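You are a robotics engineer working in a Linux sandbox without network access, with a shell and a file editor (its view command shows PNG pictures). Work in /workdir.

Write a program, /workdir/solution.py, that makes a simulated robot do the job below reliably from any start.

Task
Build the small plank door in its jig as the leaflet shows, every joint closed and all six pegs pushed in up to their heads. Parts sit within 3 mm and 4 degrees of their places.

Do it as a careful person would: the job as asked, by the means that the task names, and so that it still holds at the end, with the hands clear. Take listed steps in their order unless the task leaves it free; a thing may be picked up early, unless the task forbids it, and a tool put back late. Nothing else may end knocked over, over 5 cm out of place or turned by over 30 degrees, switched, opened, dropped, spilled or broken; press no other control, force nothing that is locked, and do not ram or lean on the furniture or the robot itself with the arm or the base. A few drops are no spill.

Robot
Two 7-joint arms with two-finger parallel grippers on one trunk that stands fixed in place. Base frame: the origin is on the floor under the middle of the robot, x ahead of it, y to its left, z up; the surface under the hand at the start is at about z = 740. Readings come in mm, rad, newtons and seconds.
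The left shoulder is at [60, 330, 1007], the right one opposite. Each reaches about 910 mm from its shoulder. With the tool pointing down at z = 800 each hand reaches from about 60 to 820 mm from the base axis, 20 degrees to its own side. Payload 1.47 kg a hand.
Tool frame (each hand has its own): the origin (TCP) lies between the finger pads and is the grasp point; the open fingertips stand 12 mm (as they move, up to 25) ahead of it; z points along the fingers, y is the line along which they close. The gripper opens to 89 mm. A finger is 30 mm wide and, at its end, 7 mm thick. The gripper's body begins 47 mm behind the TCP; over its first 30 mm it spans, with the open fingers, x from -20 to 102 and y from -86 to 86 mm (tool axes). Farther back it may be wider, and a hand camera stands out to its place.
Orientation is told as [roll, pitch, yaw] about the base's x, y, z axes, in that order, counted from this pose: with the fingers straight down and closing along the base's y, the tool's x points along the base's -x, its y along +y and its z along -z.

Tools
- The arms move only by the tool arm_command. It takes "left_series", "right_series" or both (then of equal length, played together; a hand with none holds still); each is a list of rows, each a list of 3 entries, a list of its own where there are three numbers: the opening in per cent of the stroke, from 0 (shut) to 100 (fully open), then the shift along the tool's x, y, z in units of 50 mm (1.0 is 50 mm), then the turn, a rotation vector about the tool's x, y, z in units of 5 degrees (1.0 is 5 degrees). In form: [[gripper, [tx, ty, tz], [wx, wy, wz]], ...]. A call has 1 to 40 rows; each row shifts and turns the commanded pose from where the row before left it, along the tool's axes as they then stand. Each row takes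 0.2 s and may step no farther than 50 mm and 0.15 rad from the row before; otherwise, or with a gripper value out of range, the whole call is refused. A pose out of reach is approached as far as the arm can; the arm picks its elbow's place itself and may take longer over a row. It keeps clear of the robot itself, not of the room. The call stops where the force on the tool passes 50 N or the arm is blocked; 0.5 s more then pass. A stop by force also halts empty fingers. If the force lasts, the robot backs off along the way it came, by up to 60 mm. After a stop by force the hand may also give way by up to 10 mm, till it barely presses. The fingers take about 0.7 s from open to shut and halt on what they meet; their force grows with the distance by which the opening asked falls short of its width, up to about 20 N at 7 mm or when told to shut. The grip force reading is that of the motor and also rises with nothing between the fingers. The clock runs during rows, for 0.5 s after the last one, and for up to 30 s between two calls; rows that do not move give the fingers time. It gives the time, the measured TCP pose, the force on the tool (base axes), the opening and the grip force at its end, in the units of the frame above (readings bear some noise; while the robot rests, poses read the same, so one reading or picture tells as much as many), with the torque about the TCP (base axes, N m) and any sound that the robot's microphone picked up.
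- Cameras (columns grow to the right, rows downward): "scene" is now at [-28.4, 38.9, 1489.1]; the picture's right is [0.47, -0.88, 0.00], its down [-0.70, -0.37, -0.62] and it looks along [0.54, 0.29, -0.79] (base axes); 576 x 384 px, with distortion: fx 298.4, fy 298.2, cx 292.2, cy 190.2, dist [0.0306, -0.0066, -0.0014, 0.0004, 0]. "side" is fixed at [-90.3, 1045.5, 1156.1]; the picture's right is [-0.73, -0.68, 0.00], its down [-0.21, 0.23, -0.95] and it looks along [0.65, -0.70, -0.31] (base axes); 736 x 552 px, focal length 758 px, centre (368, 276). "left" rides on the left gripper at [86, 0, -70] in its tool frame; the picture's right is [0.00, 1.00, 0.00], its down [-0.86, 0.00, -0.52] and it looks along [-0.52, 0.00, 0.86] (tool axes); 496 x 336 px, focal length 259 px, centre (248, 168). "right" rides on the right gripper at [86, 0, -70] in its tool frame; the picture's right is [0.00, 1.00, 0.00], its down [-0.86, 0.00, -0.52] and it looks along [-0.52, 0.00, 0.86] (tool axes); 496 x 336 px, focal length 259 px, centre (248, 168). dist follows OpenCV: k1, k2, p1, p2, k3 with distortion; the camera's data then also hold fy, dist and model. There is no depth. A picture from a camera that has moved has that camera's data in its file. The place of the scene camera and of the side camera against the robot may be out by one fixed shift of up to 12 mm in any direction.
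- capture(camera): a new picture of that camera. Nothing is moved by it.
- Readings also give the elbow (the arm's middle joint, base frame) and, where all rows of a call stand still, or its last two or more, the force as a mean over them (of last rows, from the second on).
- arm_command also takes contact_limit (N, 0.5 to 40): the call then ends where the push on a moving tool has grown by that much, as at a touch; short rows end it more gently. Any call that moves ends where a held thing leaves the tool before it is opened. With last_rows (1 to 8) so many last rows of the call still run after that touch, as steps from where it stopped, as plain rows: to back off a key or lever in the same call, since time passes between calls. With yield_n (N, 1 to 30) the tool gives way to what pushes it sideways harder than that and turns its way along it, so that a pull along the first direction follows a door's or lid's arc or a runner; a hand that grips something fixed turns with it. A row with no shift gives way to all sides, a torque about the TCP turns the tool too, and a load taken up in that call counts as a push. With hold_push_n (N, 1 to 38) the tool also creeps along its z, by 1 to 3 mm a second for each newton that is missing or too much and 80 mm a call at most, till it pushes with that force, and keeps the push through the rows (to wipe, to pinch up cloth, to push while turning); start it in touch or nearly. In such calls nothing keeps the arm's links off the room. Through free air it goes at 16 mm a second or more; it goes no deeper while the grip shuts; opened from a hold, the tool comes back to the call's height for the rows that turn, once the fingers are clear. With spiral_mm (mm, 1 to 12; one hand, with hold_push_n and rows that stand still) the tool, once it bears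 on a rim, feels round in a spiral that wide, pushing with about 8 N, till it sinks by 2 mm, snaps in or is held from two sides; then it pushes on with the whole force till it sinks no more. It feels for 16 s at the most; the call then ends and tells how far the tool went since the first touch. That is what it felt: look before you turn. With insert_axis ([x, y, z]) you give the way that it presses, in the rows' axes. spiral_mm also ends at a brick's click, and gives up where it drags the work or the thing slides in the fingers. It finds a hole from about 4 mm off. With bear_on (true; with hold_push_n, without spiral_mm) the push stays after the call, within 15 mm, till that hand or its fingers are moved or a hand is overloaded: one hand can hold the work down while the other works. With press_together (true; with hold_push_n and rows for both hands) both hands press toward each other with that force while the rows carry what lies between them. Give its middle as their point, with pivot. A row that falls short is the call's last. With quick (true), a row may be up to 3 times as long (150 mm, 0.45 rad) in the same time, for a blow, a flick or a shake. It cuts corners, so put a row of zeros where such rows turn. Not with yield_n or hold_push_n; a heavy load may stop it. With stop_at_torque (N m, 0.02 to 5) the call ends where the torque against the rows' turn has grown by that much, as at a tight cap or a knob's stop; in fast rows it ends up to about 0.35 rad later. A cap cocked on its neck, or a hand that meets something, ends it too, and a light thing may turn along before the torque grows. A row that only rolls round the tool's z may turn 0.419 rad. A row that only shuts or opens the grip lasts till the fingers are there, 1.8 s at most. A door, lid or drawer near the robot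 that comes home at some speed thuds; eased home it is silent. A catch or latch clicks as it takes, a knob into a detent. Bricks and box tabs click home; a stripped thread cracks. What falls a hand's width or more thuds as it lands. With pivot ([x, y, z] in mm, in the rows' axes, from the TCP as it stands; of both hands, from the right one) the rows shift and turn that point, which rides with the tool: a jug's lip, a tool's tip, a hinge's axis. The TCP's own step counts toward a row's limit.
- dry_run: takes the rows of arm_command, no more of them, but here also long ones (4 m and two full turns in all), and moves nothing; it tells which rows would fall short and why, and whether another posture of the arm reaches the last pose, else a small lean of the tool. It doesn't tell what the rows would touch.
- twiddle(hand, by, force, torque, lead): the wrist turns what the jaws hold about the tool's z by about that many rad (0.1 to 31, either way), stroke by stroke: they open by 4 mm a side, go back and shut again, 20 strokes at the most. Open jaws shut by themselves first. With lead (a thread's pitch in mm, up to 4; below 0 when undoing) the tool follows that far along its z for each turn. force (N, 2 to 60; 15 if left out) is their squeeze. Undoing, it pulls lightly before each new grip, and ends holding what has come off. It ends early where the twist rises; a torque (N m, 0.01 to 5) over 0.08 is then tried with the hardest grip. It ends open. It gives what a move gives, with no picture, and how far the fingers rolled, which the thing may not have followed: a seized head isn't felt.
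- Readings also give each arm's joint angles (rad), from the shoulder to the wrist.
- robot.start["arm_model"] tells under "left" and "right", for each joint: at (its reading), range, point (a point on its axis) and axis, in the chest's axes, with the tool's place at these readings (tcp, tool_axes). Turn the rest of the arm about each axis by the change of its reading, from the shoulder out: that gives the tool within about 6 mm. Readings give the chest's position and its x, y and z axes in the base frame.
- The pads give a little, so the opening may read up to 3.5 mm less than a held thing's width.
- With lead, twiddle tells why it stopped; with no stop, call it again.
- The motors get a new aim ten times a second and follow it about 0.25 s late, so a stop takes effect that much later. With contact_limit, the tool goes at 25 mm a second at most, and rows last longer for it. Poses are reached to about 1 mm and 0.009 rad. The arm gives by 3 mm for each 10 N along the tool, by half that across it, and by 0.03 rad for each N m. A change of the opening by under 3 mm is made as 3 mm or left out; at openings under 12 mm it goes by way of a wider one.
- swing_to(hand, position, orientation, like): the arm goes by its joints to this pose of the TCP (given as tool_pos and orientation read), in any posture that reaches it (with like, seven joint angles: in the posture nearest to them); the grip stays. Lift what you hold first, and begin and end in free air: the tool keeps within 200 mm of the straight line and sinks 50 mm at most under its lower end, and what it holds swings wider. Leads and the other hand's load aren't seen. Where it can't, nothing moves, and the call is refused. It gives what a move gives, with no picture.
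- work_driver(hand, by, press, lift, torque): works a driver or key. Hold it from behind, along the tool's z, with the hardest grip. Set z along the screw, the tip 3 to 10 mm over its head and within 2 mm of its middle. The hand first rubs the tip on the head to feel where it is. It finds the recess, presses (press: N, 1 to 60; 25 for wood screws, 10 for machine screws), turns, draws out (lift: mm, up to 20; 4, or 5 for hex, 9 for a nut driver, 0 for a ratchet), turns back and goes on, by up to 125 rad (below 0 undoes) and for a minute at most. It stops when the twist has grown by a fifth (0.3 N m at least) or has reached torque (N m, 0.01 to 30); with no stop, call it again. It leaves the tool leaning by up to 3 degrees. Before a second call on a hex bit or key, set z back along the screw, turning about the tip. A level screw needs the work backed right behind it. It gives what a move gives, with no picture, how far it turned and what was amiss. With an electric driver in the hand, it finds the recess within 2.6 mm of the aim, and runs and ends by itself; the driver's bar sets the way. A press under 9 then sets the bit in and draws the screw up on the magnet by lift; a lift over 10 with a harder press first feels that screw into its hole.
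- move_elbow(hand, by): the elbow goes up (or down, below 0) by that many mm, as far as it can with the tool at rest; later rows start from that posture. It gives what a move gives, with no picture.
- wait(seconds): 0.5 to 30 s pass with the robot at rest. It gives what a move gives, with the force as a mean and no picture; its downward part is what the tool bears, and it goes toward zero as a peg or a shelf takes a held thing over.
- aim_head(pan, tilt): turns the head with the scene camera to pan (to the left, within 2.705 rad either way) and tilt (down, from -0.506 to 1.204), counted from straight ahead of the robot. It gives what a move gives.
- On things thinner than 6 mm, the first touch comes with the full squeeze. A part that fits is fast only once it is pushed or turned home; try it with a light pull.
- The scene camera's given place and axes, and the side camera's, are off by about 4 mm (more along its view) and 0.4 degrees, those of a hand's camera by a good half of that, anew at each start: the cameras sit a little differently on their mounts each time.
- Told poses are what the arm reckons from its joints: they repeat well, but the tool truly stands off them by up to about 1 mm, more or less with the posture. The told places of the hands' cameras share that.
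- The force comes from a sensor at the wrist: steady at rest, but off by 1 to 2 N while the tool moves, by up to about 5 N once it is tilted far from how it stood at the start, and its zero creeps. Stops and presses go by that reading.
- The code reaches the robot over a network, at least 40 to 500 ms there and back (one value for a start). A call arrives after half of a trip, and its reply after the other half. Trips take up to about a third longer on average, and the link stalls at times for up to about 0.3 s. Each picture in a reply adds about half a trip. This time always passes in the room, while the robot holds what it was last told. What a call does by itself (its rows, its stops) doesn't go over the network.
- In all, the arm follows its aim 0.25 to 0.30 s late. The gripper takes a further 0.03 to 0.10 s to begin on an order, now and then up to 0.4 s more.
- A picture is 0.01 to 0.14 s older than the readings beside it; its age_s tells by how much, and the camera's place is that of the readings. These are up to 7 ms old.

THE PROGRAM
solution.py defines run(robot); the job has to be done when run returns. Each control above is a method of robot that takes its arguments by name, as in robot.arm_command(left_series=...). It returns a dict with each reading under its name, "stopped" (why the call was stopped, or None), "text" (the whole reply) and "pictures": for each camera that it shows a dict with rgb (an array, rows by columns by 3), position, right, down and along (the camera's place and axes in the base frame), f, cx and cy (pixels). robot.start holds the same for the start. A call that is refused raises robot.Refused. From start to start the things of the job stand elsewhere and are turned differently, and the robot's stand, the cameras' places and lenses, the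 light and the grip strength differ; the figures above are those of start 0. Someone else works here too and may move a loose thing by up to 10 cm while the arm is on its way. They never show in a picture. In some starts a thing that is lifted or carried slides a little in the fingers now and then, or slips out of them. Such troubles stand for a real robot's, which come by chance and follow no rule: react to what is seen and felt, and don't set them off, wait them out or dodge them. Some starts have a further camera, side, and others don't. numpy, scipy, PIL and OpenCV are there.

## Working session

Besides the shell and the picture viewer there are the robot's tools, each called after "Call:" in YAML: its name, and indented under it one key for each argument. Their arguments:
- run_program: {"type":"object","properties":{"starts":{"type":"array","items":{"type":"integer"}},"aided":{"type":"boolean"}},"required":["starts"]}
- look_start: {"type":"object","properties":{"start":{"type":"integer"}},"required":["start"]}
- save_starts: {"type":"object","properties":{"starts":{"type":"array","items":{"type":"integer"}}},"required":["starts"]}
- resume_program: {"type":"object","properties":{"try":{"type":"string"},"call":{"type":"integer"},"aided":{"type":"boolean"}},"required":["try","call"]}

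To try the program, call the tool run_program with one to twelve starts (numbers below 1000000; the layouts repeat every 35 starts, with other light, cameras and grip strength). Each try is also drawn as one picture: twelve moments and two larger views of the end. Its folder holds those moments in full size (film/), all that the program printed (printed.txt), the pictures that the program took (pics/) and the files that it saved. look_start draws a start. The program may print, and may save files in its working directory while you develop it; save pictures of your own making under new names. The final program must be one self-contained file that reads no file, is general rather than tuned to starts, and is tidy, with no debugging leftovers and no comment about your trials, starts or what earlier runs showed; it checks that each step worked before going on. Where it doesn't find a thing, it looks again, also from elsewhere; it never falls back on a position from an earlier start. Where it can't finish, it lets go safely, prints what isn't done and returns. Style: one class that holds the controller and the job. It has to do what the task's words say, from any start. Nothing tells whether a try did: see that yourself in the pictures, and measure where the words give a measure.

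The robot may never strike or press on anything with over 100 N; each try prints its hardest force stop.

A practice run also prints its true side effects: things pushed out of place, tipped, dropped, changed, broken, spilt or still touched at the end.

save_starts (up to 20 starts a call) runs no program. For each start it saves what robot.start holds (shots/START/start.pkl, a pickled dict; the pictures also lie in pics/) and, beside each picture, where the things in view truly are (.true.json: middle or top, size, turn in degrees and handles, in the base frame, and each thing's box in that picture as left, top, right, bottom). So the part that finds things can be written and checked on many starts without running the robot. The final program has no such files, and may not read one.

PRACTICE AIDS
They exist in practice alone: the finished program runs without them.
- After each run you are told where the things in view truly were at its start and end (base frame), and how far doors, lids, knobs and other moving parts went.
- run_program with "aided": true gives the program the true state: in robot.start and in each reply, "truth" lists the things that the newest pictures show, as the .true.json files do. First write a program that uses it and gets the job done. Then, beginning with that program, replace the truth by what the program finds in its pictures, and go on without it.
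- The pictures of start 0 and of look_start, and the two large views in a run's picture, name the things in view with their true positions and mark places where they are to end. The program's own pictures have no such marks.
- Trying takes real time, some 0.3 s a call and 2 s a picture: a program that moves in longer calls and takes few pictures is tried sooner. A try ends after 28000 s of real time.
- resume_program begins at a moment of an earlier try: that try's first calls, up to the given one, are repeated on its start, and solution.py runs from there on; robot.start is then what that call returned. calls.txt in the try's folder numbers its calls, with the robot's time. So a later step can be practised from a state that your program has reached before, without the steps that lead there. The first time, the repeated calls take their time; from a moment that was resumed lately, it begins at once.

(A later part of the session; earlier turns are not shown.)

```bash
cd /workdir; cat dev/p3b.py dev/p2.py dev/p2b.py
```

```text
# ---------------------------------------------------------------- the arm

def arm_frames(arm, angles):
    """Tool poses, joint points and joint axes for rows of joint angles."""
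    rotation, origin = np.tile(np.eye(3), (len(angles), 1, 1)), np.zeros((len(angles), 3))
    points, axes = [], []
    for point, axis, cross, angle in zip(arm.points, arm.axes, arm.crosses, (angles - arm.at).T[..., None, None]):
        points.append(rotation @ point + origin)
        axes.append(rotation @ axis)
        rotation = rotation @ (np.eye(3) + np.sin(angle) * cross + (1 - np.cos(angle)) * (cross @ cross))
        origin = points[-1] - rotation @ point
    poses = np.tile(np.eye(4), (len(angles), 1, 1))
    poses[:, :3, :3], poses[:, :3, 3] = rotation, origin
    return poses @ arm.tool, np.stack(points, 1), np.stack(axes, 1)


def arm_follow(arm, angles, goal, rounds):
    """Least joint motion toward a tool pose: the angles, what is still missing, and the Jacobians."""
    for left in range(rounds, -1, -1):
        poses, points, axes = arm_frames(arm, angles)
        spin = Rotation.from_matrix(goal[..., :3, :3] @ poses[:, :3, :3].transpose(0, 2, 1)).as_rotvec()
        error = np.c_[(goal[..., :3, 3] - poses[:, :3, 3]) / 400, spin]
        jacobian = np.concatenate([np.cross(axes, poses[:, None, :3, 3] - points) / 400, axes], 2)
        if left:
            square = jacobian.transpose(0, 2, 1) @ jacobian + 4e-4 * np.eye(6)
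            step = (jacobian @ np.linalg.solve(square, error[..., None]))[..., 0]
            angles = angles + step / np.maximum(1, np.abs(step).max(1, keepdims=True) / 0.5)
    return Record(angles=angles, miss=400 * norm(error, axis=1), jacobian=jacobian, points=points)


def make_arm(start, hand):
    model, chest = start["arm_model"][hand], frame(*start["chest axes"], start["chest position"])
    axes = unit(np.array(model["axis"]) @ chest[:3, :3].T)
    return Record(at=np.array(model["at"]), limits=np.array(model["range"]).T, axes=axes,
                  crosses=[np.cross(np.eye(3), a) for a in axes], points=apply(chest, model["point"]),
                  tool=chest @ frame(*model["tool_axes"], model["tcp"]))



DOWN = FLIPS[2]


def tool_pose(origin, angles):
    """The tool pointing down, turned by the last of the angles and then leaning by the first two."""
    return shift(origin) @ turn(angles * (X + Y)) @ turn(angles * Z) @ DOWN


def lean(a, b):
    """The shortest turn from direction a to direction b."""
    axis = np.cross(a, b)
    return unit(axis) * np.arctan2(norm(axis), a @ b)


def tool_angles(pose):
    tilt = lean(-Z, pose[:3, 2])
    return tilt + Z * heading(-(turn(-tilt) @ pose)[:3, 0])


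def wrap(angle):
    return (angle + np.pi) % (2 * np.pi) - np.pi


def between(a, b, long_way=False, step=36):
    """Poses from a to b that are one row of a command apart."""
    first, change = tool_angles(a), tool_angles(b) - tool_angles(a)
    change[2] = wrap(change[2]) - long_way * np.copysign(2 * np.pi, wrap(change[2]))
    way = b[:3, 3] - a[:3, 3]
    count = 1 + int(max(norm(way) / step, norm(change) / 0.12))
    return [tool_pose(a[:3, 3] + way * k / count, first + change * k / count) for k in range(1, count + 1)]


def stretch(arm, pose):
    """The least distance from shoulder to wrist with which the tool can have this pose."""
    x, y, z = ((arm.points[0] - pose[..., None, :3, 3]) @ pose[..., :3, :3])[..., 0, :].T
    return np.hypot(np.hypot(x, y) - 76, z + 247)


# ---------------------------------------------------------------- pictures

MAP_SCALE = 25000
FREE, WOOD, RED = range(3)          # the layers of a view's tones; only pegs are red
LENS = 0.544                        # the camera's lean toward the fingers
MOUNT = frame(Y, [-np.cos(LENS), 0, -np.sin(LENS)], [-np.sin(LENS), 0, np.cos(LENS)], [86, 0, -70])


def make_view(picture, tool, mount, width):
    """A hand camera's picture as maps of slopes, edge directions, the part free of the fingers, and tones."""
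    rgb = cv2.GaussianBlur(picture["rgb"].astype(np.float32), (0, 0), 0.6)
    grey = rgb.mean(2)
    view = Record(pose=mount, tool=tool, focal=picture["f"], rgb=picture["rgb"],
                  centre=np.float32([picture["cx"], picture["cy"]]) - 0.5, size=grey.shape[::-1])
    free = np.ones(grey.shape, np.float32)
    for (low, high), side in product(hand_boxes(width)[:4], SIDES):
        corners = block(*zip(np.maximum(low - 2, (-99, width / 2 - 1.5, -60)), high + 2)) * (1, side, 1)
        cv2.fillConvexPoly(free, cv2.convexHull(project(view, corners)[0].astype(np.int32)), 0)
    warmth = cv2.GaussianBlur(np.log((rgb[..., 0] + 8) / (rgb[..., 2] + 8)), (0, 0), 0.8)
    lit = (grey > 0.7 * np.median(grey)) & (rgb.max(2) < 250) & (free > 0)
    cast = float(np.percentile(warmth[lit], 20)) if lit.any() else 0.0
    tint = cv2.GaussianBlur(rgb[..., 0] - float(np.exp(cast)) * rgb[..., 2], (0, 0), 0.5)
    level = cv2.GaussianBlur(grey, (0, 0), 3) + 20
    slopes = cv2.merge([cv2.Sobel(c, cv2.CV_32F, dx, 1 - dx, scale=1 / 8) for dx in (1, 0) for c in (grey, tint)])
    dx, dy = slopes[..., :2], slopes[..., 2:]
    weight = free / (np.square(slopes).sum(2) + (0.035 * level) ** 2)
    grain = [(dx * dx - dy * dy).sum(2) * weight, 2 * (dx * dy).sum(2) * weight, free]
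    wood = np.maximum((warmth - cast - 0.08) / 0.1 + 3 * np.maximum(grey / level - 1, 0), 0.8 * (rgb[..., 0] > 240))
    red = cv2.GaussianBlur(np.log(rgb + 10) @ np.float32((1, -1.4, 0.4)), (0, 0), 1.2)
    tones = [free * np.clip(tone, 0, 1) for tone in (1, wood, (red - np.median(red) - 0.06) / 0.04)]
    view.slopes, view.level, view.grain, view.tones = (
        (m * MAP_SCALE).astype(np.int16) for m in (slopes / 255, level / 255, np.dstack(grain), np.dstack(tones)))
    view.pose = tool @ mount
    return view


def project(view, points):
    """Pixels of points, and whether they lie in the picture."""
    pose = view.pose.astype(points.dtype)
    local = (points - pose[:3, 3]) @ pose[:3, :3]
    pixels = local[..., :2] * (view.focal / np.maximum(local[..., 2:], 1)) + view.centre
    return pixels, (local[..., 2] > 25) & (np.abs(pixels[..., 0] - view.size[0] / 2) < view.size[0] / 2 - 4) & (
        np.abs(pixels[..., 1] - view.size[1] / 2) < view.size[1] / 2 - 4)


def sample(image, pixels):
    flat = pixels.reshape(-1, 2).astype(np.float32)
    grid = np.zeros((len(flat) // 512 + 1, 512, 2), np.float32)
    grid.reshape(-1, 2)[:len(flat)] = flat
    values = cv2.remap(image, grid, None, cv2.INTER_LINEAR).reshape(-1, *image.shape[2:])
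    return values[:len(flat)].reshape(pixels.shape[:-1] + image.shape[2:]) / np.float32(MAP_SCALE)


def in_sight(view, points, things, own=None):
    pixels, seen = project(view, points)
    seen &= sample(view.tones, pixels)[:, FREE] > 0.5
    for thing in [*things, *([own] if own and all(t is not own for t in things) else [])]:
        if seen.any():
            back = inverse(thing.pose)
            seen[seen] = ~hides(thing.solid, apply(back, view.pose[:3, 3]), apply(back, points[seen]),
                                0.05 if thing is own else 0.5)
    return seen


def visible_edges(view, thing, things):
    """The thing's outline and sharp creases as far as the view shows them."""
    edges = thing.solid.edges
    sight = unit(apply(inverse(thing.pose), view.pose[:3, 3]) - edges[:, :3])
    a, b = (edges[:, 6:9] * sight).sum(1), (edges[:, 9:12] * sight).sum(1)
    hollow = edges[:, 12] > 0.65
    keep = hollow | ((np.maximum(a, b) > 0.12) & ((edges[:, 12] < 0.35) | (a * b < 0)))
    edges = edges[keep & (np.abs((edges[:, 3:6] * sight).sum(1)) < 0.95)]
    return edges[in_sight(view, apply(thing.pose, edges[:, :3]), things, thing)]


def match_edges(view, pose, edges, reach):
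    """For each model edge point: how far the picture's edge lies beside it, and how that moves with the pose."""
    relative = inverse(view.pose) @ pose
    local, along = apply(relative, edges[:, :3]), edges[:, 3:6] @ relative[:3, :3].T
    depth = np.maximum(local[:, 2:], 1)
    ray = local[:, :2] / depth
    tangent = unit(along[:, :2] - ray * along[:, 2:])
    normal = tangent[:, ::-1] * (1, -1)
    pixels = ray * view.focal + view.centre
    steps = np.arange(-np.ceil(reach) - 1, np.ceil(reach) + 2)
    stride = np.maximum(0.6 * view.focal / depth, 1)        # close to the lens, pixels are finer than the model
    slopes = sample(view.slopes, pixels[:, None] + steps[:, None] * (stride * normal)[:, None])
    across, lengthwise = (norm(slopes[..., :2] * d[:, None, :1] + slopes[..., 2:] * d[:, None, 1:], axis=2)
                          for d in (normal, tangent))
    before, here, after = across[:, :-2], across[:, 1:-1], across[:, 2:]
    contrast = here / (sample(view.level, pixels)[:, None] + 0.004)
    peak = (here >= before) & (here > after) & (here > 1.8 * lengthwise[:, 1:-1]) & (contrast > 0.012)
    gap = steps[1:-1] + np.clip(0.5 * (after - before) / np.maximum(2 * here - before - after, 1e-8), -0.5, 0.5)
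    strength = peak * contrast / (contrast + 0.03)
    best = np.arange(len(edges)), (strength * np.exp(-(gap / reach) ** 2)).argmax(1)
    pull = np.c_[normal, -(normal * ray).sum(1)] * view.focal / (depth * stride)
    own_pull = pull @ relative[:3, :3]
    return Record(gap=gap[best], strength=strength[best],
                  by_thing=np.c_[own_pull, np.cross(edges[:, :3], own_pull)],
                  by_camera=-np.c_[pull, np.cross(local, pull)])


def match_weights(match, reach):
    return 0.5 * match.strength / (1 + (match.gap / (0.35 * reach)) ** 2) ** 2


def refine(thing, views, things, spread, reaches=(5, 3, 2, 1.5)):
    """Moves the thing's pose onto its edges in the views; spread is the doubt along and about its axes."""
    first, stiffness = thing.pose, 1 / np.square(np.maximum(spread, 1e-5))
    for stage, reach in enumerate(reaches):
        if stage % 2 == 0:
            seen = [(v, e) for v in views for e in [visible_edges(v, thing, things)] if len(e) > 3]
        for _ in range(2):
            matrix, vector = np.diag(stiffness), stiffness * offset(thing.pose, first)
            for view, edges in seen:
                match = match_edges(view, thing.pose, edges, reach)
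                weighted = match.by_thing.T * match_weights(match, reach)
                matrix += weighted @ match.by_thing
                vector += weighted @ match.gap
            thing.pose = nudge(thing.pose, np.linalg.solve(matrix, vector))
    return thing


def calibrate(mount, views, things, movable=True):
    """Fits the camera's seat on the hand to things seen from many sides, and their poses too if they are movable."""
    stiffness = np.outer([1] + [1 if movable else 1e9] * len(things), (0.02, 0.02, 0.02, 100, 100, 100)).ravel()
    seen = [(v, i, e) for v in views for i, t in enumerate(things) for e in [visible_edges(v, t, things)] if len(e) > 3]
    for reach in (9, 7, 5) * (not movable) + (4, 3, 3, 2, 2, 1.5, 1.5):
        matrix, vector = np.diag(stiffness), np.zeros(len(stiffness))
        for view, i, edges in seen:
            match = match_edges(view, things[i].pose, edges, reach)
            jacobian, index = np.c_[match.by_camera, match.by_thing], np.r_[0:6, 6 * i + 6:6 * i + 12]
            weighted = jacobian.T * match_weights(match, reach)
            matrix[np.ix_(index, index)] += weighted @ jacobian
            vector[index] += weighted @ match.gap
        steps = np.linalg.solve(matrix, vector).reshape(-1, 6)
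        mount = nudge(mount, steps[0])
        for thing, step in zip(things, steps[1:]):
            thing.pose = nudge(thing.pose, step)
        for view in views:
            view.pose = view.tool @ mount
    return mount


# ---------------------------------------------------------------- finding things

def picture_lines(view):
    """Straight edges in a picture, as pairs of pixels."""
    if not hasattr(view, "lines"):
        red, blue = (view.rgb[..., c].astype(np.float32) for c in (0, 2))
        detector, lines = cv2.createLineSegmentDetector(), []
        for layer in (1.8 * red - 0.9 * blue, blue):
            found = detector.detect(np.clip(layer * 135 / max(np.median(layer), 30), 0, 255).astype(np.uint8))[0]
            lines += [] if found is None else list(found.reshape(-1, 2, 2))
        view.lines = distinct_lines(np.array(lines, float).reshape(-1, 2, 2), 22, 3)[0]
    return view.lines


def distinct_lines(lines, shortest, tolerance):
    """Drops short lines and repeats of earlier ones; gives the rest and how often each came."""
    lines = lines[norm(lines[:, 1] - lines[:, 0], axis=1) > shortest]
    flat = lines.reshape(-1, 2 * lines.shape[2])
    tree = cKDTree(np.r_[flat, lines[:, ::-1].reshape(flat.shape)])
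    counts, taken = np.zeros(len(lines), int), np.zeros(len(lines), bool)
    for i, near in enumerate(tree.query_ball_point(flat, tolerance * 1.4)):
        if not taken[i]:
            counts[i] = len(near)
            taken[np.array(near) % len(lines)] = True
    return lines[counts > 0], counts[counts > 0]


def space_lines(views, lowest, highest):
    """Lifts each picture's lines to the heights at which the other views show an edge as well."""
    share, levels, result = np.linspace(0.06, 0.94, 7), 100, []
    first, last = (g.ravel() for g in np.meshgrid(*[np.arange(levels)] * 2))
    slanted = np.rint(first[:, None] + (last - first)[:, None] * share).astype(int) + levels * np.arange(len(share))
    for view in views:
        eye, lines = view.pose[:3, 3], picture_lines(view)
        rays = np.concatenate([(lines - view.centre) / view.focal, np.ones((len(lines), 2, 1))], 2) @ view.pose[:3, :3].T
        rays /= np.maximum(-rays[..., 2:], 1e-3)
        rays = rays[(norm(rays, axis=2).max(1) < 2) & in_sight(view, eye + rays.mean(1) * (eye[2] - lowest), [])]
        drops = 1 / np.linspace(1 / (eye[2] - lowest), 1 / max(eye[2] - highest, 0.45 * (eye[2] - lowest)), levels)
        along = rays[:, 1] - rays[:, 0]
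        spots = ((rays[:, :1] + along[:, None] * share[:, None])[:, :, None] * drops[:, None]).astype(np.float32)
        votes, voters = np.zeros(spots.shape[:-1], np.float32), np.zeros(spots.shape[:-1], np.float32)
        for other in sorted(views, key=lambda v: norm(v.pose[:3, 3] - eye))[1:9]:
            pixels, inside = project(other, eye + spots)
            normal = unit(pixels[:, -1:] - pixels[:, :1])[..., ::-1].astype(np.float32) * np.float32((1, -1))
            grain = sample(other.grain, pixels)
            double = normal[..., 0] ** 2 - normal[..., 1] ** 2, 2 * normal[..., 0] * normal[..., 1]
            votes += inside * np.maximum(grain[..., 0] * double[0] + grain[..., 1] * double[1], 0)
            voters += inside * grain[..., 2]
        support = (votes / (voters + 1.5)).reshape(len(rays), len(share) * levels)
        totals = sum(support[:, column] for column in slanted.T) / len(share)
        for ray, total in zip(rays, totals):
            best = total.argmax()
            if total[best] > 0.2:
                result.append((total[best], eye + ray * drops[[first[best], last[best]], None]))
    result.sort(key=lambda r: -r[0])
    return distinct_lines(np.array([r[1] for r in result]).reshape(-1, 2, 3), 20, 3)[0]


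def tone_share(views, points, tone=WOOD):
    """Share of the views that show this tone where the points would be."""
    total = np.zeros(points.shape, np.float32)
    for view in views:
        pixels, inside = project(view, points)
        total += inside[..., None] * sample(view.tones, pixels)
    return (total[..., tone] + 0.35) / (total[..., FREE] + 0.5)


def guesses(solid, lines, table):
    """Poses that lay a long edge of the solid on one of the lines and leave it near the table."""
    lines = np.r_[lines, lines[:, ::-1]]
    lengths, along = norm(lines[:, 1] - lines[:, 0], axis=1), unit(lines[:, 1] - lines[:, 0])
    side = unit(np.cross(Z, along))
    bases = np.tile(np.eye(4), (len(lines), 1, 1))
    bases[:, :3] = np.stack([along, side, np.cross(along, side), lines[:, 0]], 2)
    rolls = np.array([turn(X * a) for a in np.radians(np.arange(0, 360, 90 if solid.fixed else 10))])
    poses = [np.empty((0, 4, 4))]
    for box, (x, y), flip in product(solid.boxes, permutations(np.eye(3), 2), FLIPS if solid.fixed else FLIPS[:1]):
        spin = frame(x, y, np.cross(x, y), np.zeros(3)) @ flip
        corners = apply(spin, box)
        length = np.ptp(corners[:, 0])
        if length > 0.45 * np.ptp(box, axis=0).max() or length > 80:
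            fitting = bases[(lengths < length + 8) & (lengths > 0.3 * length)]
            poses.append((fitting[:, None] @ (rolls @ shift(-corners.min(0)) @ spin)).reshape(-1, 4, 4))
    poses = np.concatenate(poses)
    lowest = (poses[:, 2, :3] @ np.vstack(solid.pieces).T).min(1) + poses[:, 2, 3] - table
    if not solid.fixed:
        return poses[(lowest > -7) & (lowest < 90)]
    poses = poses[(poses[:, 2, 2] > 0.995) & (np.abs(poses[:, 2, 3] - table) < 7)]
    return np.array([shift(*p[:2, 3], table) @ turn(Z * heading(p[:, 0])) for p in poses]).reshape(-1, 4, 4)


def rough_scores(solid, poses, views):
    """For many poses: how well the solid's main edges follow edges in the views."""
    edges = solid.edges[solid.edges[:, 12] < 0.4]
    edges = edges[np.linspace(0, len(edges) - 1, 70).astype(int)].astype(np.float32)
    spins, origins = poses[:, :3, :3].transpose(0, 2, 1).astype(np.float32), poses[:, None, :3, 3].astype(np.float32)
    points, along = edges[:, :3] @ spins + origins, edges[:, 3:6] @ spins
    votes, voters = np.zeros(len(poses)), np.zeros(len(poses))
    for view in views:
        near = np.flatnonzero(project(view, origins[:, 0])[1])
        sight = (view.pose[:3, 3] - origins[near]) @ poses[near, :3, :3] - edges[:, :3]
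        facing = np.maximum((sight * edges[:, 6:9]).sum(2), (sight * edges[:, 9:12]).sum(2)) > 0
        pixels, inside = project(view, points[near])
        tangent = unit(project(view, points[near] + along[near])[0] - pixels)
        grain = sample(view.grain, pixels) * (facing & inside)[..., None]
        votes[near] += np.maximum(grain[..., 0] * (tangent[..., 1] ** 2 - tangent[..., 0] ** 2)
                                  - 2 * grain[..., 1] * tangent[..., 0] * tangent[..., 1], 0).sum(1)
        voters[near] += grain[..., 2].sum(1)
    return votes / (voters + 40)


def support(thing, views, things):
    """How well the views bear out that the thing is where its pose says, from 0 to 1."""
    hits, count, tones, peg = 0, 0, np.zeros(3), thing.solid.name == "peg"
    inner = apply(thing.pose, thing.solid.inner)
    for view in views:
        edges = visible_edges(view, thing, things)
        if len(edges) > 3:
            match = match_edges(view, thing.pose, edges, 1.5)
            hits += (np.minimum(2 * match.strength, 1) * np.exp(-(match.gap / 1.2) ** 2)).sum()
            count += len(edges)
            pixels, inside = project(view, inner)
            tones += sample(view.tones, pixels[in_sight(view, inner, things) if peg else inside]).sum(0)
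    share = (tones[RED if peg else WOOD] + 1) / (tones[FREE] * thing.solid.wooden + 1)
    return (hits + 0.35 * peg * (count - hits)) / (count + 10) * min(1.1 * share, 1) ** 3


def depth_among(things, points):
    """How far points lie inside any of the things; below zero outside."""
    depths = [depth_in(t.solid, apply(inverse(t.pose), points.reshape(-1, 3))) for t in things]
    return np.max([np.full(points.size // 3, -1e3), *depths], axis=0).reshape(points.shape[:-1])


def overlap(thing, things):
    """The share of the thing that would reach into the others."""
    return (depth_among([t for t in things if t is not thing], apply(thing.pose, thing.solid.core)) > 0).mean()


def spread_of(solid):
    return np.array((6, 6, 0.3, 0.001, 0.001, 0.05) if solid.fixed else (6, 6, 6, 0.1, 0.1, 0.1))


def best_fit(solid, poses, views, things, spread, reaches=(4, 2.5, 1.5)):
    """Refines each of the poses; gives the support and pose of the best."""
    fits = [refine(Record(solid=solid, pose=pose), views, things, spread, reaches) for pose in poses]
    rated = [(support(fit, views, things) * (overlap(fit, things) < 0.04), fit.pose) for fit in fits]
    return max(rated, key=lambda r: r[0], default=(0, None))


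def find(solid, lines, views, things, table):
    """The support and pose of the best place for one more thing of this kind among the known ones."""
    spots = lines[:, :1] + (lines[:, 1:] - lines[:, :1]) * np.linspace(0.1, 0.9, 5)[:, None]
    fresh = (tone_share(views, spots).mean(1) >= 0.3 * solid.wooden) & (depth_among(things, spots).min(1) < -1)
    poses = guesses(solid, lines[fresh], table)
    for count, least in ((8, 0.7), (48, 0.85)):
        probes = solid.inner[np.linspace(0, len(solid.inner) - 1, count).astype(int)]
        probes = probes @ poses[:, :3, :3].transpose(0, 2, 1) + poses[:, None, :3, 3]
        keep = tone_share(views, probes.astype(np.float32)).mean(1) >= least * solid.wooden
        poses = poses[keep][(depth_among(things, probes[keep]) > 0).sum(1) < 3]
    scores, starts = rough_scores(solid, poses, views), []
    corners = block(*zip(solid.low, solid.high)) @ poses[:, :3, :3].transpose(0, 2, 1) + poses[:, None, :3, 3]
    marks = np.sort(corners @ turn((0.3, 0.3, 0.3))[:3, :3], axis=1).reshape(-1, 24)
    while len(starts) < 12 and (scores > 0).any():
        starts.append(poses[scores.argmax()])
        scores[np.abs(marks - marks[scores.argmax()]).max(1) < 8] = 0
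    score, pose = best_fit(solid, starts, views, things, spread_of(solid))
    return best_fit(solid, [pose @ f for f in solid.doubts], views, things, spread_of(solid)) if score else (0, None)


def find_peg(solid, views, things, table):
    """The support and pose of the best place for one more peg, found by its red tone."""
    spots = [np.empty((0, 3))]
    for view in views:
        _, _, stats, centres = cv2.connectedComponentsWithStats((view.tones[..., RED] > MAP_SCALE / 2).astype(np.uint8))
        centres = centres[1:][stats[1:, cv2.CC_STAT_AREA] > 25]
        rays = np.c_[(centres - view.centre) / view.focal, np.ones(len(centres))] @ view.pose[:3, :3].T
        drops = view.pose[2, 3] - table - np.arange(4, 250, 3)
        spots += [view.pose[:3, 3] + np.outer(drops, ray / -ray[2]) for ray in rays if ray[2] < -0.3]
    spots = np.vstack(spots)
    for names, least in ((("peg", "leaflet"), 10), ({t.solid.name for t in things}, 1)):
        spots = spots[depth_among([t for t in things if t.solid.name in names], spots) < -least]
    scores, starts = tone_share(views, spots, RED) - 0.55 + 1e-4 * (table - spots[:, 2]), []
    scores[sum(project(view, spots)[1] * 1 for view in views) < 3] = 0
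    turns = [turn(Z * a) @ turn(Y * b) for a, b in product(np.arange(12) * np.pi / 6, (0, 0.6, -0.6))]
    while len(starts) < 100 and (scores > 0).any():
        spot = spots[scores.argmax()]
        starts += [shift(spot) @ spin @ shift(3, 0, 0) for spin in (*turns, turn(-Y * np.pi / 2))]
        scores[norm(spots - spot, axis=1) < 30] = 0
    return best_fit(solid, starts, views, things, np.array((6, 6, 6, 0.2, 0.2, 0.4)), (7, 4, 2.5, 1.5))


def groove_contrast(rail, views, things):
    """How much plainer the views show a dark groove where the end rail's pose has it than on its other side."""
    others, contrasts = [t for t in things if t is not rail], []
    for side in SIDES:
        points = apply(rail.pose, block(np.linspace(-8, 8, 9), [20.3 * side], np.linspace(-50, 50, 21)))
        total, count = 0.07, 1
        for view in views:
            seen = in_sight(view, points, others).reshape(9, -1).all(0)
            facing = unit(view.pose[:3, 3] - points.mean(0)) @ rail.pose[:3, 1] * side
            if facing > 0.25 and seen.any():
                red = sample(view.rgb, project(view, points)[0])[:, 0] * MAP_SCALE
                shade = np.log(red + 10).reshape(9, -1)[:, seen].mean(1)
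                valley = max(min(shade[:k + 1].max(), shade[k:].max()) - shade[k] for k in range(1, 8))
                total, count = total + valley * facing * seen.sum(), count + facing * seen.sum()
        contrasts.append(total / count)
    LOG("  groove", np.array(contrasts))
    return contrasts[1] - contrasts[0]
```

```bash
cd /workdir; sed -n 1,430p dev/p4.py
```

```text
# ---------------------------------------------------------------- the job

TABLE = 740.0
WALL = 370.0                        # how far the hand may go past the jig
REACH = 628.0                       # from shoulder to wrist
OPEN = 88.8
PATIENCE = 12                       # attempts without progress before giving up
FRAME = ["stile", "stile", "middle rail", "end rail", "end rail"]
FINE = np.array((0.7, 0.7, 0.7, 0.008, 0.008, 0.008))       # the doubt about a pose that was seen well
IN_HOLE = np.array((4, 0.5, 0.3, 0.4, 0.004, 0.004))        # and about a peg in a hole
PROBES = np.array([(0, 0), (2, 0), (-2, 0), (0, 2.5), (0, -2.5), (2.5, 3), (-2.5, -3), (-2.5, 3), (2.5, -3),
                   (4.5, 0), (-4.5, 0), (0, 6), (0, -6)])


def pick_pose(part):
    """The part's pose once the fingers have squared it; a peg turns freely."""
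    return upright(part.pose) if part.solid.name == "peg" else part.pose


def make_place(pose, flips, gates=(), kind=None, anchors=(), axis=-Z, slide=0, force=4, price=0):
    """Where a part can go: it enters along the axis and has to find an opening at each gate's distance."""
    return Record(pose=pose, flips=flips, gates=gates, depth=max(gates, default=0), kind=kind, anchors=anchors,
                  axis=axis, slide=slide, force=force, price=price, part=None, flip=None)


class DoorBuilder:
    """Moves the arms, keeps track of the things on the bench and puts the door together.

    A step that doesn't work raises RuntimeError; the hand is then emptied and the step begun anew.
    """

    def __init__(self, robot):
        self.robot, self.solids, self.random = robot, make_solids(), np.random.default_rng(0)
        self.hands = [Record(name=name, arm=make_arm(robot.start, name), mount=MOUNT, opening=OPEN)
                      for name in ("left", "right")]
        self.hand, self.held, self.grip, self.errand = self.hands[1], None, None, None
        self.things, self.lost, self.steps, self.table, self.jig = [], [], [], TABLE, None
        self.read(robot.start)
        for hand in self.hands:
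            hand.aim = hand.pose

    # ------------------------------------------------------------ moving

    def read(self, reply):
        for hand in self.hands:
            hand.pose = shift(reply[hand.name + "_tool_pos"])
            hand.pose[:3, :3] = Rotation.from_euler("xyz", reply[hand.name + "_orientation"]).as_matrix()
            hand.pose = hand.pose @ DOWN
            hand.angles, hand.width = np.array(reply[hand.name + "_joint angles"]), reply[hand.name + "_grip_width"]
            FORCE(hand, reply)
        if self.held:
            self.held.pose = self.hand.pose @ self.grip
            if self.hand.width < 3:
                part, self.held, self.hand.aim = self.held, None, self.hand.pose
                self.forget(part)
                raise RuntimeError(f"the {part.solid.name} slipped out")

    def follow(self, path, **options):
        """Sends the hand along the poses; tells whether nothing stopped it."""
        hand = self.hand
        for first in range(0, len(path), 38):
            poses = [hand.aim, *path[first:first + 38]]
            steps = [offset(a, b) for a, b in zip(poses, poses[1:])] + [np.zeros(6)] * (first + 38 >= len(path))
            rows = [[min(100 * hand.opening / OPEN, 100), list(s[:3] / 50), list(np.degrees(s[3:]) / 5)] for s in steps]
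            reply = self.robot.arm_command(**{hand.name + "_series": rows}, **options)
            self.read(reply)
            hand.aim = poses[-1]
            miss = offset(hand.pose, hand.aim)
            LOG("   move", hand.aim[:3, 3], "miss", miss * (1, 1, 1, 57, 57, 57), "F", hand.force, hand.torque, hand.width, options or "", reply["stopped"] or "")
            if reply["stopped"] or norm(miss[:3]) > 6 or norm(miss[3:]) > 0.06:
                hand.aim = hand.pose
                return False
        return True

    def feel(self, goal, force, step=4.5):
        """Goes slowly toward the goal till it meets that force; tells whether it got there."""
        return self.follow(between(self.hand.aim, goal, step=step), contact_limit=force)

    def open_to(self, width):
        self.hand.opening = width
        self.follow([self.hand.aim] * 2)

    def load(self):
        return self.held and (self.held.solid, self.grip)

    def obstacles(self, ignored=None, spot=None, radius=260):
        """Points on everything but the held and the ignored thing; given a spot, those over and around it."""
        cloud = np.vstack([np.zeros((1, 3))] + [apply(t.pose, t.solid.cloud) for t in self.things
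                                                if t is not ignored and t is not self.held])
        if spot is not None:
            height = cloud[:, 2] - spot[2]
            cloud = cloud[(norm((cloud - spot)[:, :2], axis=1) < radius + height) & (height > -130)]
        return cloud

    def clearance(self, pose, width, cloud, load=None, most=30):
        """Room between the hand, with its load of solid and grip, and the table, the wall or the points."""
        floor, wall = (self.table, self.jig.pose[0, 3] + WALL) if self.jig else (self.table + 265, np.inf)
        room = min(-hand_extent(pose, width, -Z) - floor, wall - hand_extent(pose, width, X),
                   hand_room(pose, width, cloud, most))
        if load:
            solid, grip = load
            room = min(room, -depth_in(solid, apply(inverse(pose @ grip), cloud)).max(),
                       apply(pose @ grip, solid.cloud)[:, 2].min() - floor)
        return room

    def lifted(self, pose, rise):
        """The pose raised, and drawn toward the shoulder as far as the arm's reach demands."""
        pose = shift(Z * rise) @ pose
        inward = unit((self.hand.arm.points[0] - pose[:3, 3]) * (X + Y))
        for _ in range(int(rise) // 20):
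            pose = shift(inward * 10 * (stretch(self.hand.arm, pose) > REACH - 15)) @ pose
        return pose

    def route(self, start, goal, width, cloud, load=None, long_way=False):
        """The lowest path from start to goal that passes over everything."""
        for rise in (0, 40, 80, 130, 190, 260):
            corners = [self.lifted(pose, max(start[2, 3], goal[2, 3]) + rise - pose[2, 3]) for pose in (start, goal)]
            across = between(*corners, long_way)
            if all(self.clearance(pose, width, cloud, load) > 22 for pose in across):
                up, down = between(start, corners[0]), between(corners[1], goal)
                if all(self.clearance(pose, width, cloud, load) > 5 for pose in up[1:] + down):
                    return up + up[-1:] + across + across[-1:] + down
        return None

    def rehearse(self, angles, path, cloud):
        """For rows of joint angles: the ease with which the arm follows the path, below 0 where it can't."""
        arm, tree = self.hand.arm, cKDTree(np.r_[cloud[:1], cloud[cloud[:, 2] > self.table + 60]])
        ease, alive = np.ones(len(angles)), np.arange(len(angles))
        for pose in path:
            state = arm_follow(arm, angles, pose, 3)
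            elbow, wrist = state.points[:, 3], state.points[:, 5]
            forearm = wrist + (elbow - wrist) * np.linspace(0, 0.8, 5)[:, None, None]
            ease[alive] = np.min([
                ease[alive], (2 - state.miss) / 1.5, (2.95 - state.angles[:, 3]) / 0.3,
                (np.minimum(state.angles - arm.limits[0], arm.limits[1] - state.angles).min(1) - 0.06) / 0.35,
                (np.linalg.svd(state.jacobian, compute_uv=False)[:, -1] - 0.04) / 0.1,
                (norm(elbow[:, :2], axis=1) - 225) / 40, (elbow[:, 2] - self.table - 150) / 80,
                (tree.query(forearm, distance_upper_bound=100)[0].min(0) - 68) / 25,
                (wrist[:, 2] - self.table - 98) / 25], axis=0)
            angles, alive = state.angles[ease[alive] > 0], alive[ease[alive] > 0]
            if not len(alive):
                break
        return ease

    def hub(self, pose):
        """A pose high in free air on the way to this one, where the arm can change its posture."""
        shoulder = self.hand.arm.points[0] * (X + Y)
        outward = unit(pose[:3, 3] * (X + Y) - shoulder + 60 * X)
        height = self.table + 390 + (0.6 * self.held.solid.high.max() if self.held else 0)
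        return placed(pose, shoulder + 400 * outward + 200 * pose[:3, 2] * (X + Y) + Z * height)

    def postures(self, goal, onward, width, cloud, load=None):
        """The way from the goal's hub, and the ease and joint angles there for following it and going on."""
        hub, arm = self.hub(goal), self.hand.arm
        way = self.route(hub, goal, width, cloud, load)
        if way is None:
            return None, []
        ahead = -heading(hub[:3, 3] - arm.points[0])
        seeds = [(ahead + 0.9 * swivel, 0.2 + 0.4 * abs(swivel), -swivel, 1.8, twist, 1.0, roll)
                 for swivel in np.linspace(-1.6, 1.6, 9) for twist in (-1.6, 0, 1.6) for roll in (-1.6, 1.6)]
        angles = wrap(arm_follow(arm, np.array(seeds), hub, 20).angles)
        ease = self.rehearse(angles, [hub, *way, *onward], cloud)
        order = np.argsort(0.03 * norm(angles - self.hand.angles, axis=1) - ease)
        return way, [(ease[i], angles[i]) for i in order if ease[i] > 0]

    def travel(self, goal, onward=(), width=None):
        """Goes to the goal in a posture that also suits the path onward; tells whether there is such a way."""
        hand, cloud, load = self.hand, self.obstacles(), self.load()
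        width = hand.width if load or width is None else width
        enough, ease, way = 0.01 if load else 0.7 if onward else 0.3, -1, None
        for long_way in (False, True):
            if ease < enough:
                path = self.route(hand.aim, goal, max(width, hand.width), cloud, load, long_way)
                if path and (trial := self.rehearse(hand.angles[None], [*path, *onward], cloud)[0]) > ease:
                    ease, way = trial, path
        if ease < enough:
            path, postures = self.postures(goal, onward, width, cloud, load)
            if better := [angles for trial, angles in postures if trial > ease + 0.1 or ease <= 0]:
                ease, way = any(self.swing(self.hub(goal), angles) for angles in better[:9:3]), path
        if ease > 0:
            hand.opening = hand.opening if load else width
            if not self.follow(way):
                raise RuntimeError("the arm didn't get to its goal")
        return ease > 0

    def swing(self, pose, angles, splits=2):
        """Changes the arm's posture high above the bench, in smaller steps if need be."""
        hand, hub = self.hand, self.hub(self.hand.aim)
        if norm(offset(hand.aim, hub)) > 5:
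            way = self.route(hand.aim, hub, hand.width, self.obstacles(), self.load())
            self.follow(way or between(hand.aim, shift(0, 0, 60) @ hand.aim))
        if hand.pose[2, 3] < hub[2, 3] - 70:
            raise RuntimeError("the arm didn't get up into free air")
        try:
            orientation = Rotation.from_matrix((pose @ DOWN)[:3, :3]).as_euler("xyz")
            self.read(self.robot.swing_to(hand=hand.name, position=list(pose[:3, 3]),
                                          orientation=list(orientation), like=list(angles)))
        except self.robot.Refused:
            LOG("   REFUSED", hand.angles, angles)
            middle = (hand.angles + angles)[None] / 2
            stop = self.hub(placed(arm_frames(hand.arm, middle)[0][0], (hub[:3, 3] + pose[:3, 3]) / 2))
            middle = arm_follow(hand.arm, middle, stop, 10).angles[0]
            return splits > 0 and self.swing(stop, middle, splits - 1) and self.swing(pose, angles, splits - 1)
        LOG("   swing", angles, hand.angles)
        hand.aim = pose if norm(offset(hand.pose, pose)) < 3 else hand.pose
        return np.abs(hand.angles - angles).max() < 0.5 and norm(offset(hand.pose, pose) * (1, 1, 1, 300, 300, 300)) < 9

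    def rise(self):
        """Lifts the hand till it is clear of everything, even if it opens."""
        hand, cloud = self.hand, self.obstacles()
        width = hand.width if self.held else OPEN
        for height in range(0, 300, 15):
            goal = shift(Z * height) @ hand.aim
            if min(self.clearance(goal, w, cloud, self.load()) for w in np.linspace(hand.width, width, 3)) > 12:
                break
        if height:
            self.feel(goal, 15)

    def park(self):
        """Takes the hand up and out to its own side."""
        side = np.sign(self.hand.arm.points[0, 1])
        if not self.travel(tool_pose([280, 520 * side, self.table + 370], Z * 0.9 * side)):
            raise RuntimeError("the arm found no way to its rest")

    def switch_to(self, hand):
        if hand is not self.hand:
            self.park()
            self.hand = hand

    # ------------------------------------------------------------ looking

    def snap(self):
        hand = self.hand
        picture = self.robot.capture(camera=hand.name)["pictures"][hand.name]
        KEEP(self, picture)
        return make_view(picture, hand.pose, hand.mount, hand.width)

    def look(self, target, slant, height, yaw=None):
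        """Views the target from the given height, slanting from straight down as near as the arm allows."""
        hand, cloud = self.hand, self.obstacles()
        sight = unit(hand.mount[:3, :3] @ (0, -0.18, 1))
        outward = unit((target - hand.arm.points[0]) * (X + Y))
        yaw = tool_angles(hand.aim)[2] if yaw is None else yaw
        choices = product(np.arange(-0.8, 1.7, 0.1), np.linspace(-3, 3, 13), (1, 1.4))
        attempts = 12
        for extra, spin, scale in sorted(choices, key=lambda c: abs(c[0]) + 0.12 * abs(c[1]) + c[2]):
            direction = unit(np.array([*slant, -1]) + extra * outward)
            pose = tool_pose((0, 0, 0), Z * (yaw + spin))
            pose = turn(lean(pose[:3, :3] @ sight, direction)) @ pose
            pose = shift(target + scale * height * direction / direction[2] - (pose @ hand.mount)[:3, 3]) @ pose
            if attempts and 230 < stretch(hand.arm, pose) < REACH - 20 and pose[2, 2] < -0.5 and pose[0, 3] > 190 and (
                    self.clearance(pose, OPEN, cloud) > 25):
                attempts -= 1
                if self.travel(pose, width=OPEN):
                    return [self.snap()]
        return []

    def sweep(self, rows, columns):
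        """Views of a grid of spots on the bench, each from another side than its neighbours."""
        views = []
        for i, x in enumerate(rows):
            for j, y in enumerate(columns[::(-1) ** i]):
                slant = (0.1 * i + 0.22 * (-1) ** j, 0.25 * (-1) ** i)
                views += self.look(np.array([x, y, self.table]), slant, 410, (-0.9, -1.8, -3.1, -3.6)[i % 4])
        return views

    def circle(self, spot, height):
        """Views of a spot on the bench and of what lies around it, from all sides."""
        ring = [turn(Z * angle)[:2, 0] for angle in (np.arange(7) + self.random.random()) * 0.9]
        return [view for r in ring for view in self.look(np.r_[spot[:2] + 40 * r, self.table], -0.3 * r, height)]

    def discover(self, names, views, hints=()):
        """Adds things of these kinds as far as the views show them; gives the kinds still missing."""
        lines, missing = space_lines(views, self.table - 8, self.table + 180), []
        for name in names:
            solid = self.solids[name]
            if name == "peg":
                fit = find_peg(solid, views, self.things, self.table)
            elif name == "leaflet" and self.things:
                behind = (lines - self.things[0].pose[:3, 3] > (60, -300, -99)).all((1, 2))
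                fit = find(solid, lines[behind], views, self.things, self.table)
            else:
                fit = find(solid, lines, views, self.things, self.table)
            score, pose = max(fit, best_fit(solid, hints, views, self.things, 3 * FINE), key=lambda f: f[0])
            LOG("  find", name, "%.2f %.2f" % (fit[0], score), None if pose is None else pose[:3, 3])
            if score > (0.25 if solid.fixed else 0.5):
                self.add(name, pose @ FLIPS[3] if solid.fixed and pose[0, 0] < 0 else pose)
            else:
                missing.append(name)
        return missing

    def add(self, name, pose):
        self.things.append(Record(solid=self.solids[name], pose=pose, place=None, tries=0))

    def all_of(self, name):
        return [t for t in self.things if t.solid.name == name]

    def loose(self):
        return [t for t in self.things if not t.solid.fixed and not t.place]

    def survey(self):
        """Finds the fixtures and the parts, and fits the camera's seat to them."""
        hand, views, fixtures = self.hand, [], ["jig", "stand", "peg block", "peg block"]
        for x, y in ((0, 0), (-70, -90)):
            views += self.sweep(x + np.arange(370, 900, 160), y + np.arange(-60, 800, 210))
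            for names in (fixtures, [*fixtures, "full rack", "leaflet", *FRAME]):
                self.things = []
                missing = self.discover(names, views)
                hand.mount = calibrate(hand.mount, views, [t for t in self.things if t.solid.wooden])
            LOG("missing", missing, "mount", offset(MOUNT, hand.mount) * (1, 1, 1, 1e3, 1e3, 1e3))
            if set(missing) <= set(FRAME):
                break
        if set(missing) & {"jig", "peg block", "full rack"}:
            raise RuntimeError("not found: " + ", ".join(missing))
        SAVE(self, "things.pkl")
        self.unpack()
        self.lost = [Record(name=name, pose=self.jig.pose, searches=1) for name in missing]

    def unpack(self):
        """Takes the jig as the base of the door, and notes the boards in their rack and the pegs in their blocks."""
        self.jig = self.all_of("jig")[0]
        self.jig.pose = shift(self.jig.pose[:3, 3]) @ turn(Z * heading(self.jig.pose[:, 0]))
        self.table, self.steps = self.jig.pose[2, 3], self.leaflet()
        for rack in self.all_of("full rack"):
            rack.solid = self.solids["rack"]
            for slot in BOARD_SLOTS:
                self.add("board", rack.pose @ shift(slot))
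        for holder, slot in product(self.all_of("peg block"), PEG_SLOTS):
            self.add("peg", holder.pose @ shift(slot))

    def track(self, thing, views, spread, doubts=FLIPS[:1], least=20, scatter=1):
        """Brings the thing's pose up to date; tells whether it is there, if the views show enough of that place."""
        others = [t for t in self.things if t is not thing]
        seen = sum(len(visible_edges(view, thing, others)) for view in views)
        if seen < least:
            LOG("  track", thing.solid.name, "unseen", seen)
            return True
        enough = 0.5 * seen / (seen + 10)
        fits = [best_fit(thing.solid, [thing.pose @ d], views, others, spread, (6, 4, 2.5, 1.5)) for d in doubts]
        if max(f[0] for f in fits) < 1.2 * enough:
            starts = [nudge(thing.pose, step) for step in self.random.normal(size=(24, 6)) * spread * scatter]
            score, pose = best_fit(thing.solid, starts, views, others, spread, (12, 8, 4, 2.5, 1.5))
            fits.append((score - 0.04, pose))
        score, pose = max(fits, key=lambda f: f[0])
        LOG("  track" if score > enough else "  FAILTRACK", thing.solid.name, seen, np.array([f[0] for f in fits]), pose[:3, 3], offset(thing.pose, pose) * (1, 1, 1, 57, 57, 57))
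        if score > enough:
            thing.pose = pose
        return score > enough

    def forget(self, thing):
        self.things = [t for t in self.things if t is not thing]
        self.lost.append(Record(name=thing.solid.name, pose=thing.pose, searches=0))

    def check_groove(self, part, views):
        if part.solid.name == "end rail" and groove_contrast(part, views, self.things) < 0:
            LOG("  groove flipped")
            part.pose = part.pose @ FLIPS[1]
            self.track(part, views, 3 * FINE)

    def examine(self, part):
        """Looks closely at a loose part from both of its sides, and at its neighbours."""
        size, spot, length = part.solid.high.max(), part.pose[:3, 3], part.pose[:3, np.argmax(part.solid.high)]
        side = unit(np.cross(Z, length) + 0.05 * part.pose[:3, 1])[:2] * (0.85 if "rail" in part.solid.name else 0.5)
        ahead = 0.45 * length[:2] * (part.solid.name == "peg")
        views = [view for s in SIDES for view in self.look(spot, ahead + s * side, 130 + 0.7 * size)]
        for thing in self.loose():
            if norm(apply(thing.pose, thing.solid.cloud) - spot, axis=1).min() < 20 + 1.2 * size:
                stored = depth_among(self.all_of("peg block"), thing.pose[None, :3, 3]) > 0
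                spread = IN_HOLE if stored else spread_of(thing.solid)
                if not self.track(thing, views, spread, thing.solid.doubts, 20 if thing is part else 180):
                    self.forget(thing)
        if not any(t is part for t in self.things):
            raise RuntimeError(f"the {part.solid.name} isn't where it was")
        self.check_groove(part, views)

    def search(self, places):
        """Looks for what is lost, near where it was and all over the bench; again if the places wait for it."""
        waiting = {place.kind for place in places} - {t.solid.name for t in self.loose()}
        for entry in list(self.lost):
            hints = [entry.pose] + [self.goal(p) @ flip for p in places if p.kind == entry.name for flip in p.flips]
            for _ in range(2 if entry.name in waiting | {"stile"} else 2 - entry.searches):
                x, y = self.jig.pose[:2, 3] + self.random.uniform(-30, 30, 2)
                if entry.searches % 2:
                    views = self.sweep(x + np.arange(-200, 200, 130), y + np.arange(-340, 600, 180))
                else:
                    views = self.circle(entry.pose[:3, 3], 280 + 0.5 * self.solids[entry.name].high.max())
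                entry.searches += 1
                if not self.discover([entry.name], views, hints):
                    self.lost = [other for other in self.lost if other is not entry]
                    break

    # ------------------------------------------------------------ planning

    def leaflet(self):
        """The places in the door, step by step."""
        def place(kind, origin, flips, gates, anchors=(), axis=-Z, force=12, **more):
            return make_place(self.jig.pose @ shift(origin), [FLIPS[f] for f in flips], gates, kind, anchors,
                              self.jig.pose[:3, :3] @ axis, force=force, **more)

        lower = place("stile", (0, 0, 50), (0, 3), (24,))
        rails = [place("end rail" if y else "middle rail", (0, y, 130), flips, (39,), [(lower, (0, y, 20))])
                 for y, flips in zip(JOINTS, ((0, 2), (0, 1, 2, 3), (1, 3)))]
        boards = [[place("board", (0, 85 * s, z), (0, 1, 2, 3), (262 - z, 223 - z),
                         [(rails[1], (0, 20 * s, 60)), (rails[1 + s], (0, -15 * s, 60))], slide=min(195 - z, 80))
                   for s in SIDES] for z in (96, 162)]
        upper = place("stile", (0, 0, 210), (1, 2), (39,), [(rail, (0, 0, 99)) for rail in rails])
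        pegs = [place("peg", (-3, y, z + up), (0,), (30,), [(stile, (-11, y, up))], X, force, price=price)
                for stile, z, up, force, price in ((lower, 50, -3, 12, 0), (upper, 210, 3, 7, 5)) for y in JOINTS]
        return [[lower], rails, *boards, [upper], pegs]

    def goal(self, place):
        """The place's pose, corrected by where the parts that make it up really stand."""
        anchors = [(other, point) for other, point in place.anchors if other.part]
        if not anchors:
            return place.pose
        wanted = np.array([apply(other.pose, point) for other, point in anchors])
        errors = np.array([apply(other.part.pose @ other.flip, point) for other, point in anchors]) - wanted
        arms = wanted - wanted.mean(0)
        twist = np.cross(arms, errors)[:, 2].sum() / (np.square(arms).sum() + 1)
        return shift(errors.mean(0)) @ place.pose @ turn(Z * twist)

    def misfit(self, part, place):
        """How far the part's corners stand beside the place and short of it, and which way round it is."""
        corners, goal, fits = block(*zip(part.solid.low, part.solid.high)), self.goal(place), []
        for flip in place.flips:
            errors = apply(goal @ flip, corners) - apply(pick_pose(part), corners)
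            fits.append((norm(np.cross(errors, place.axis), axis=1).max(), (errors @ place.axis).max(), flip))
        return min(fits, key=lambda fit: fit[0])

    def options(self, part, places):
```

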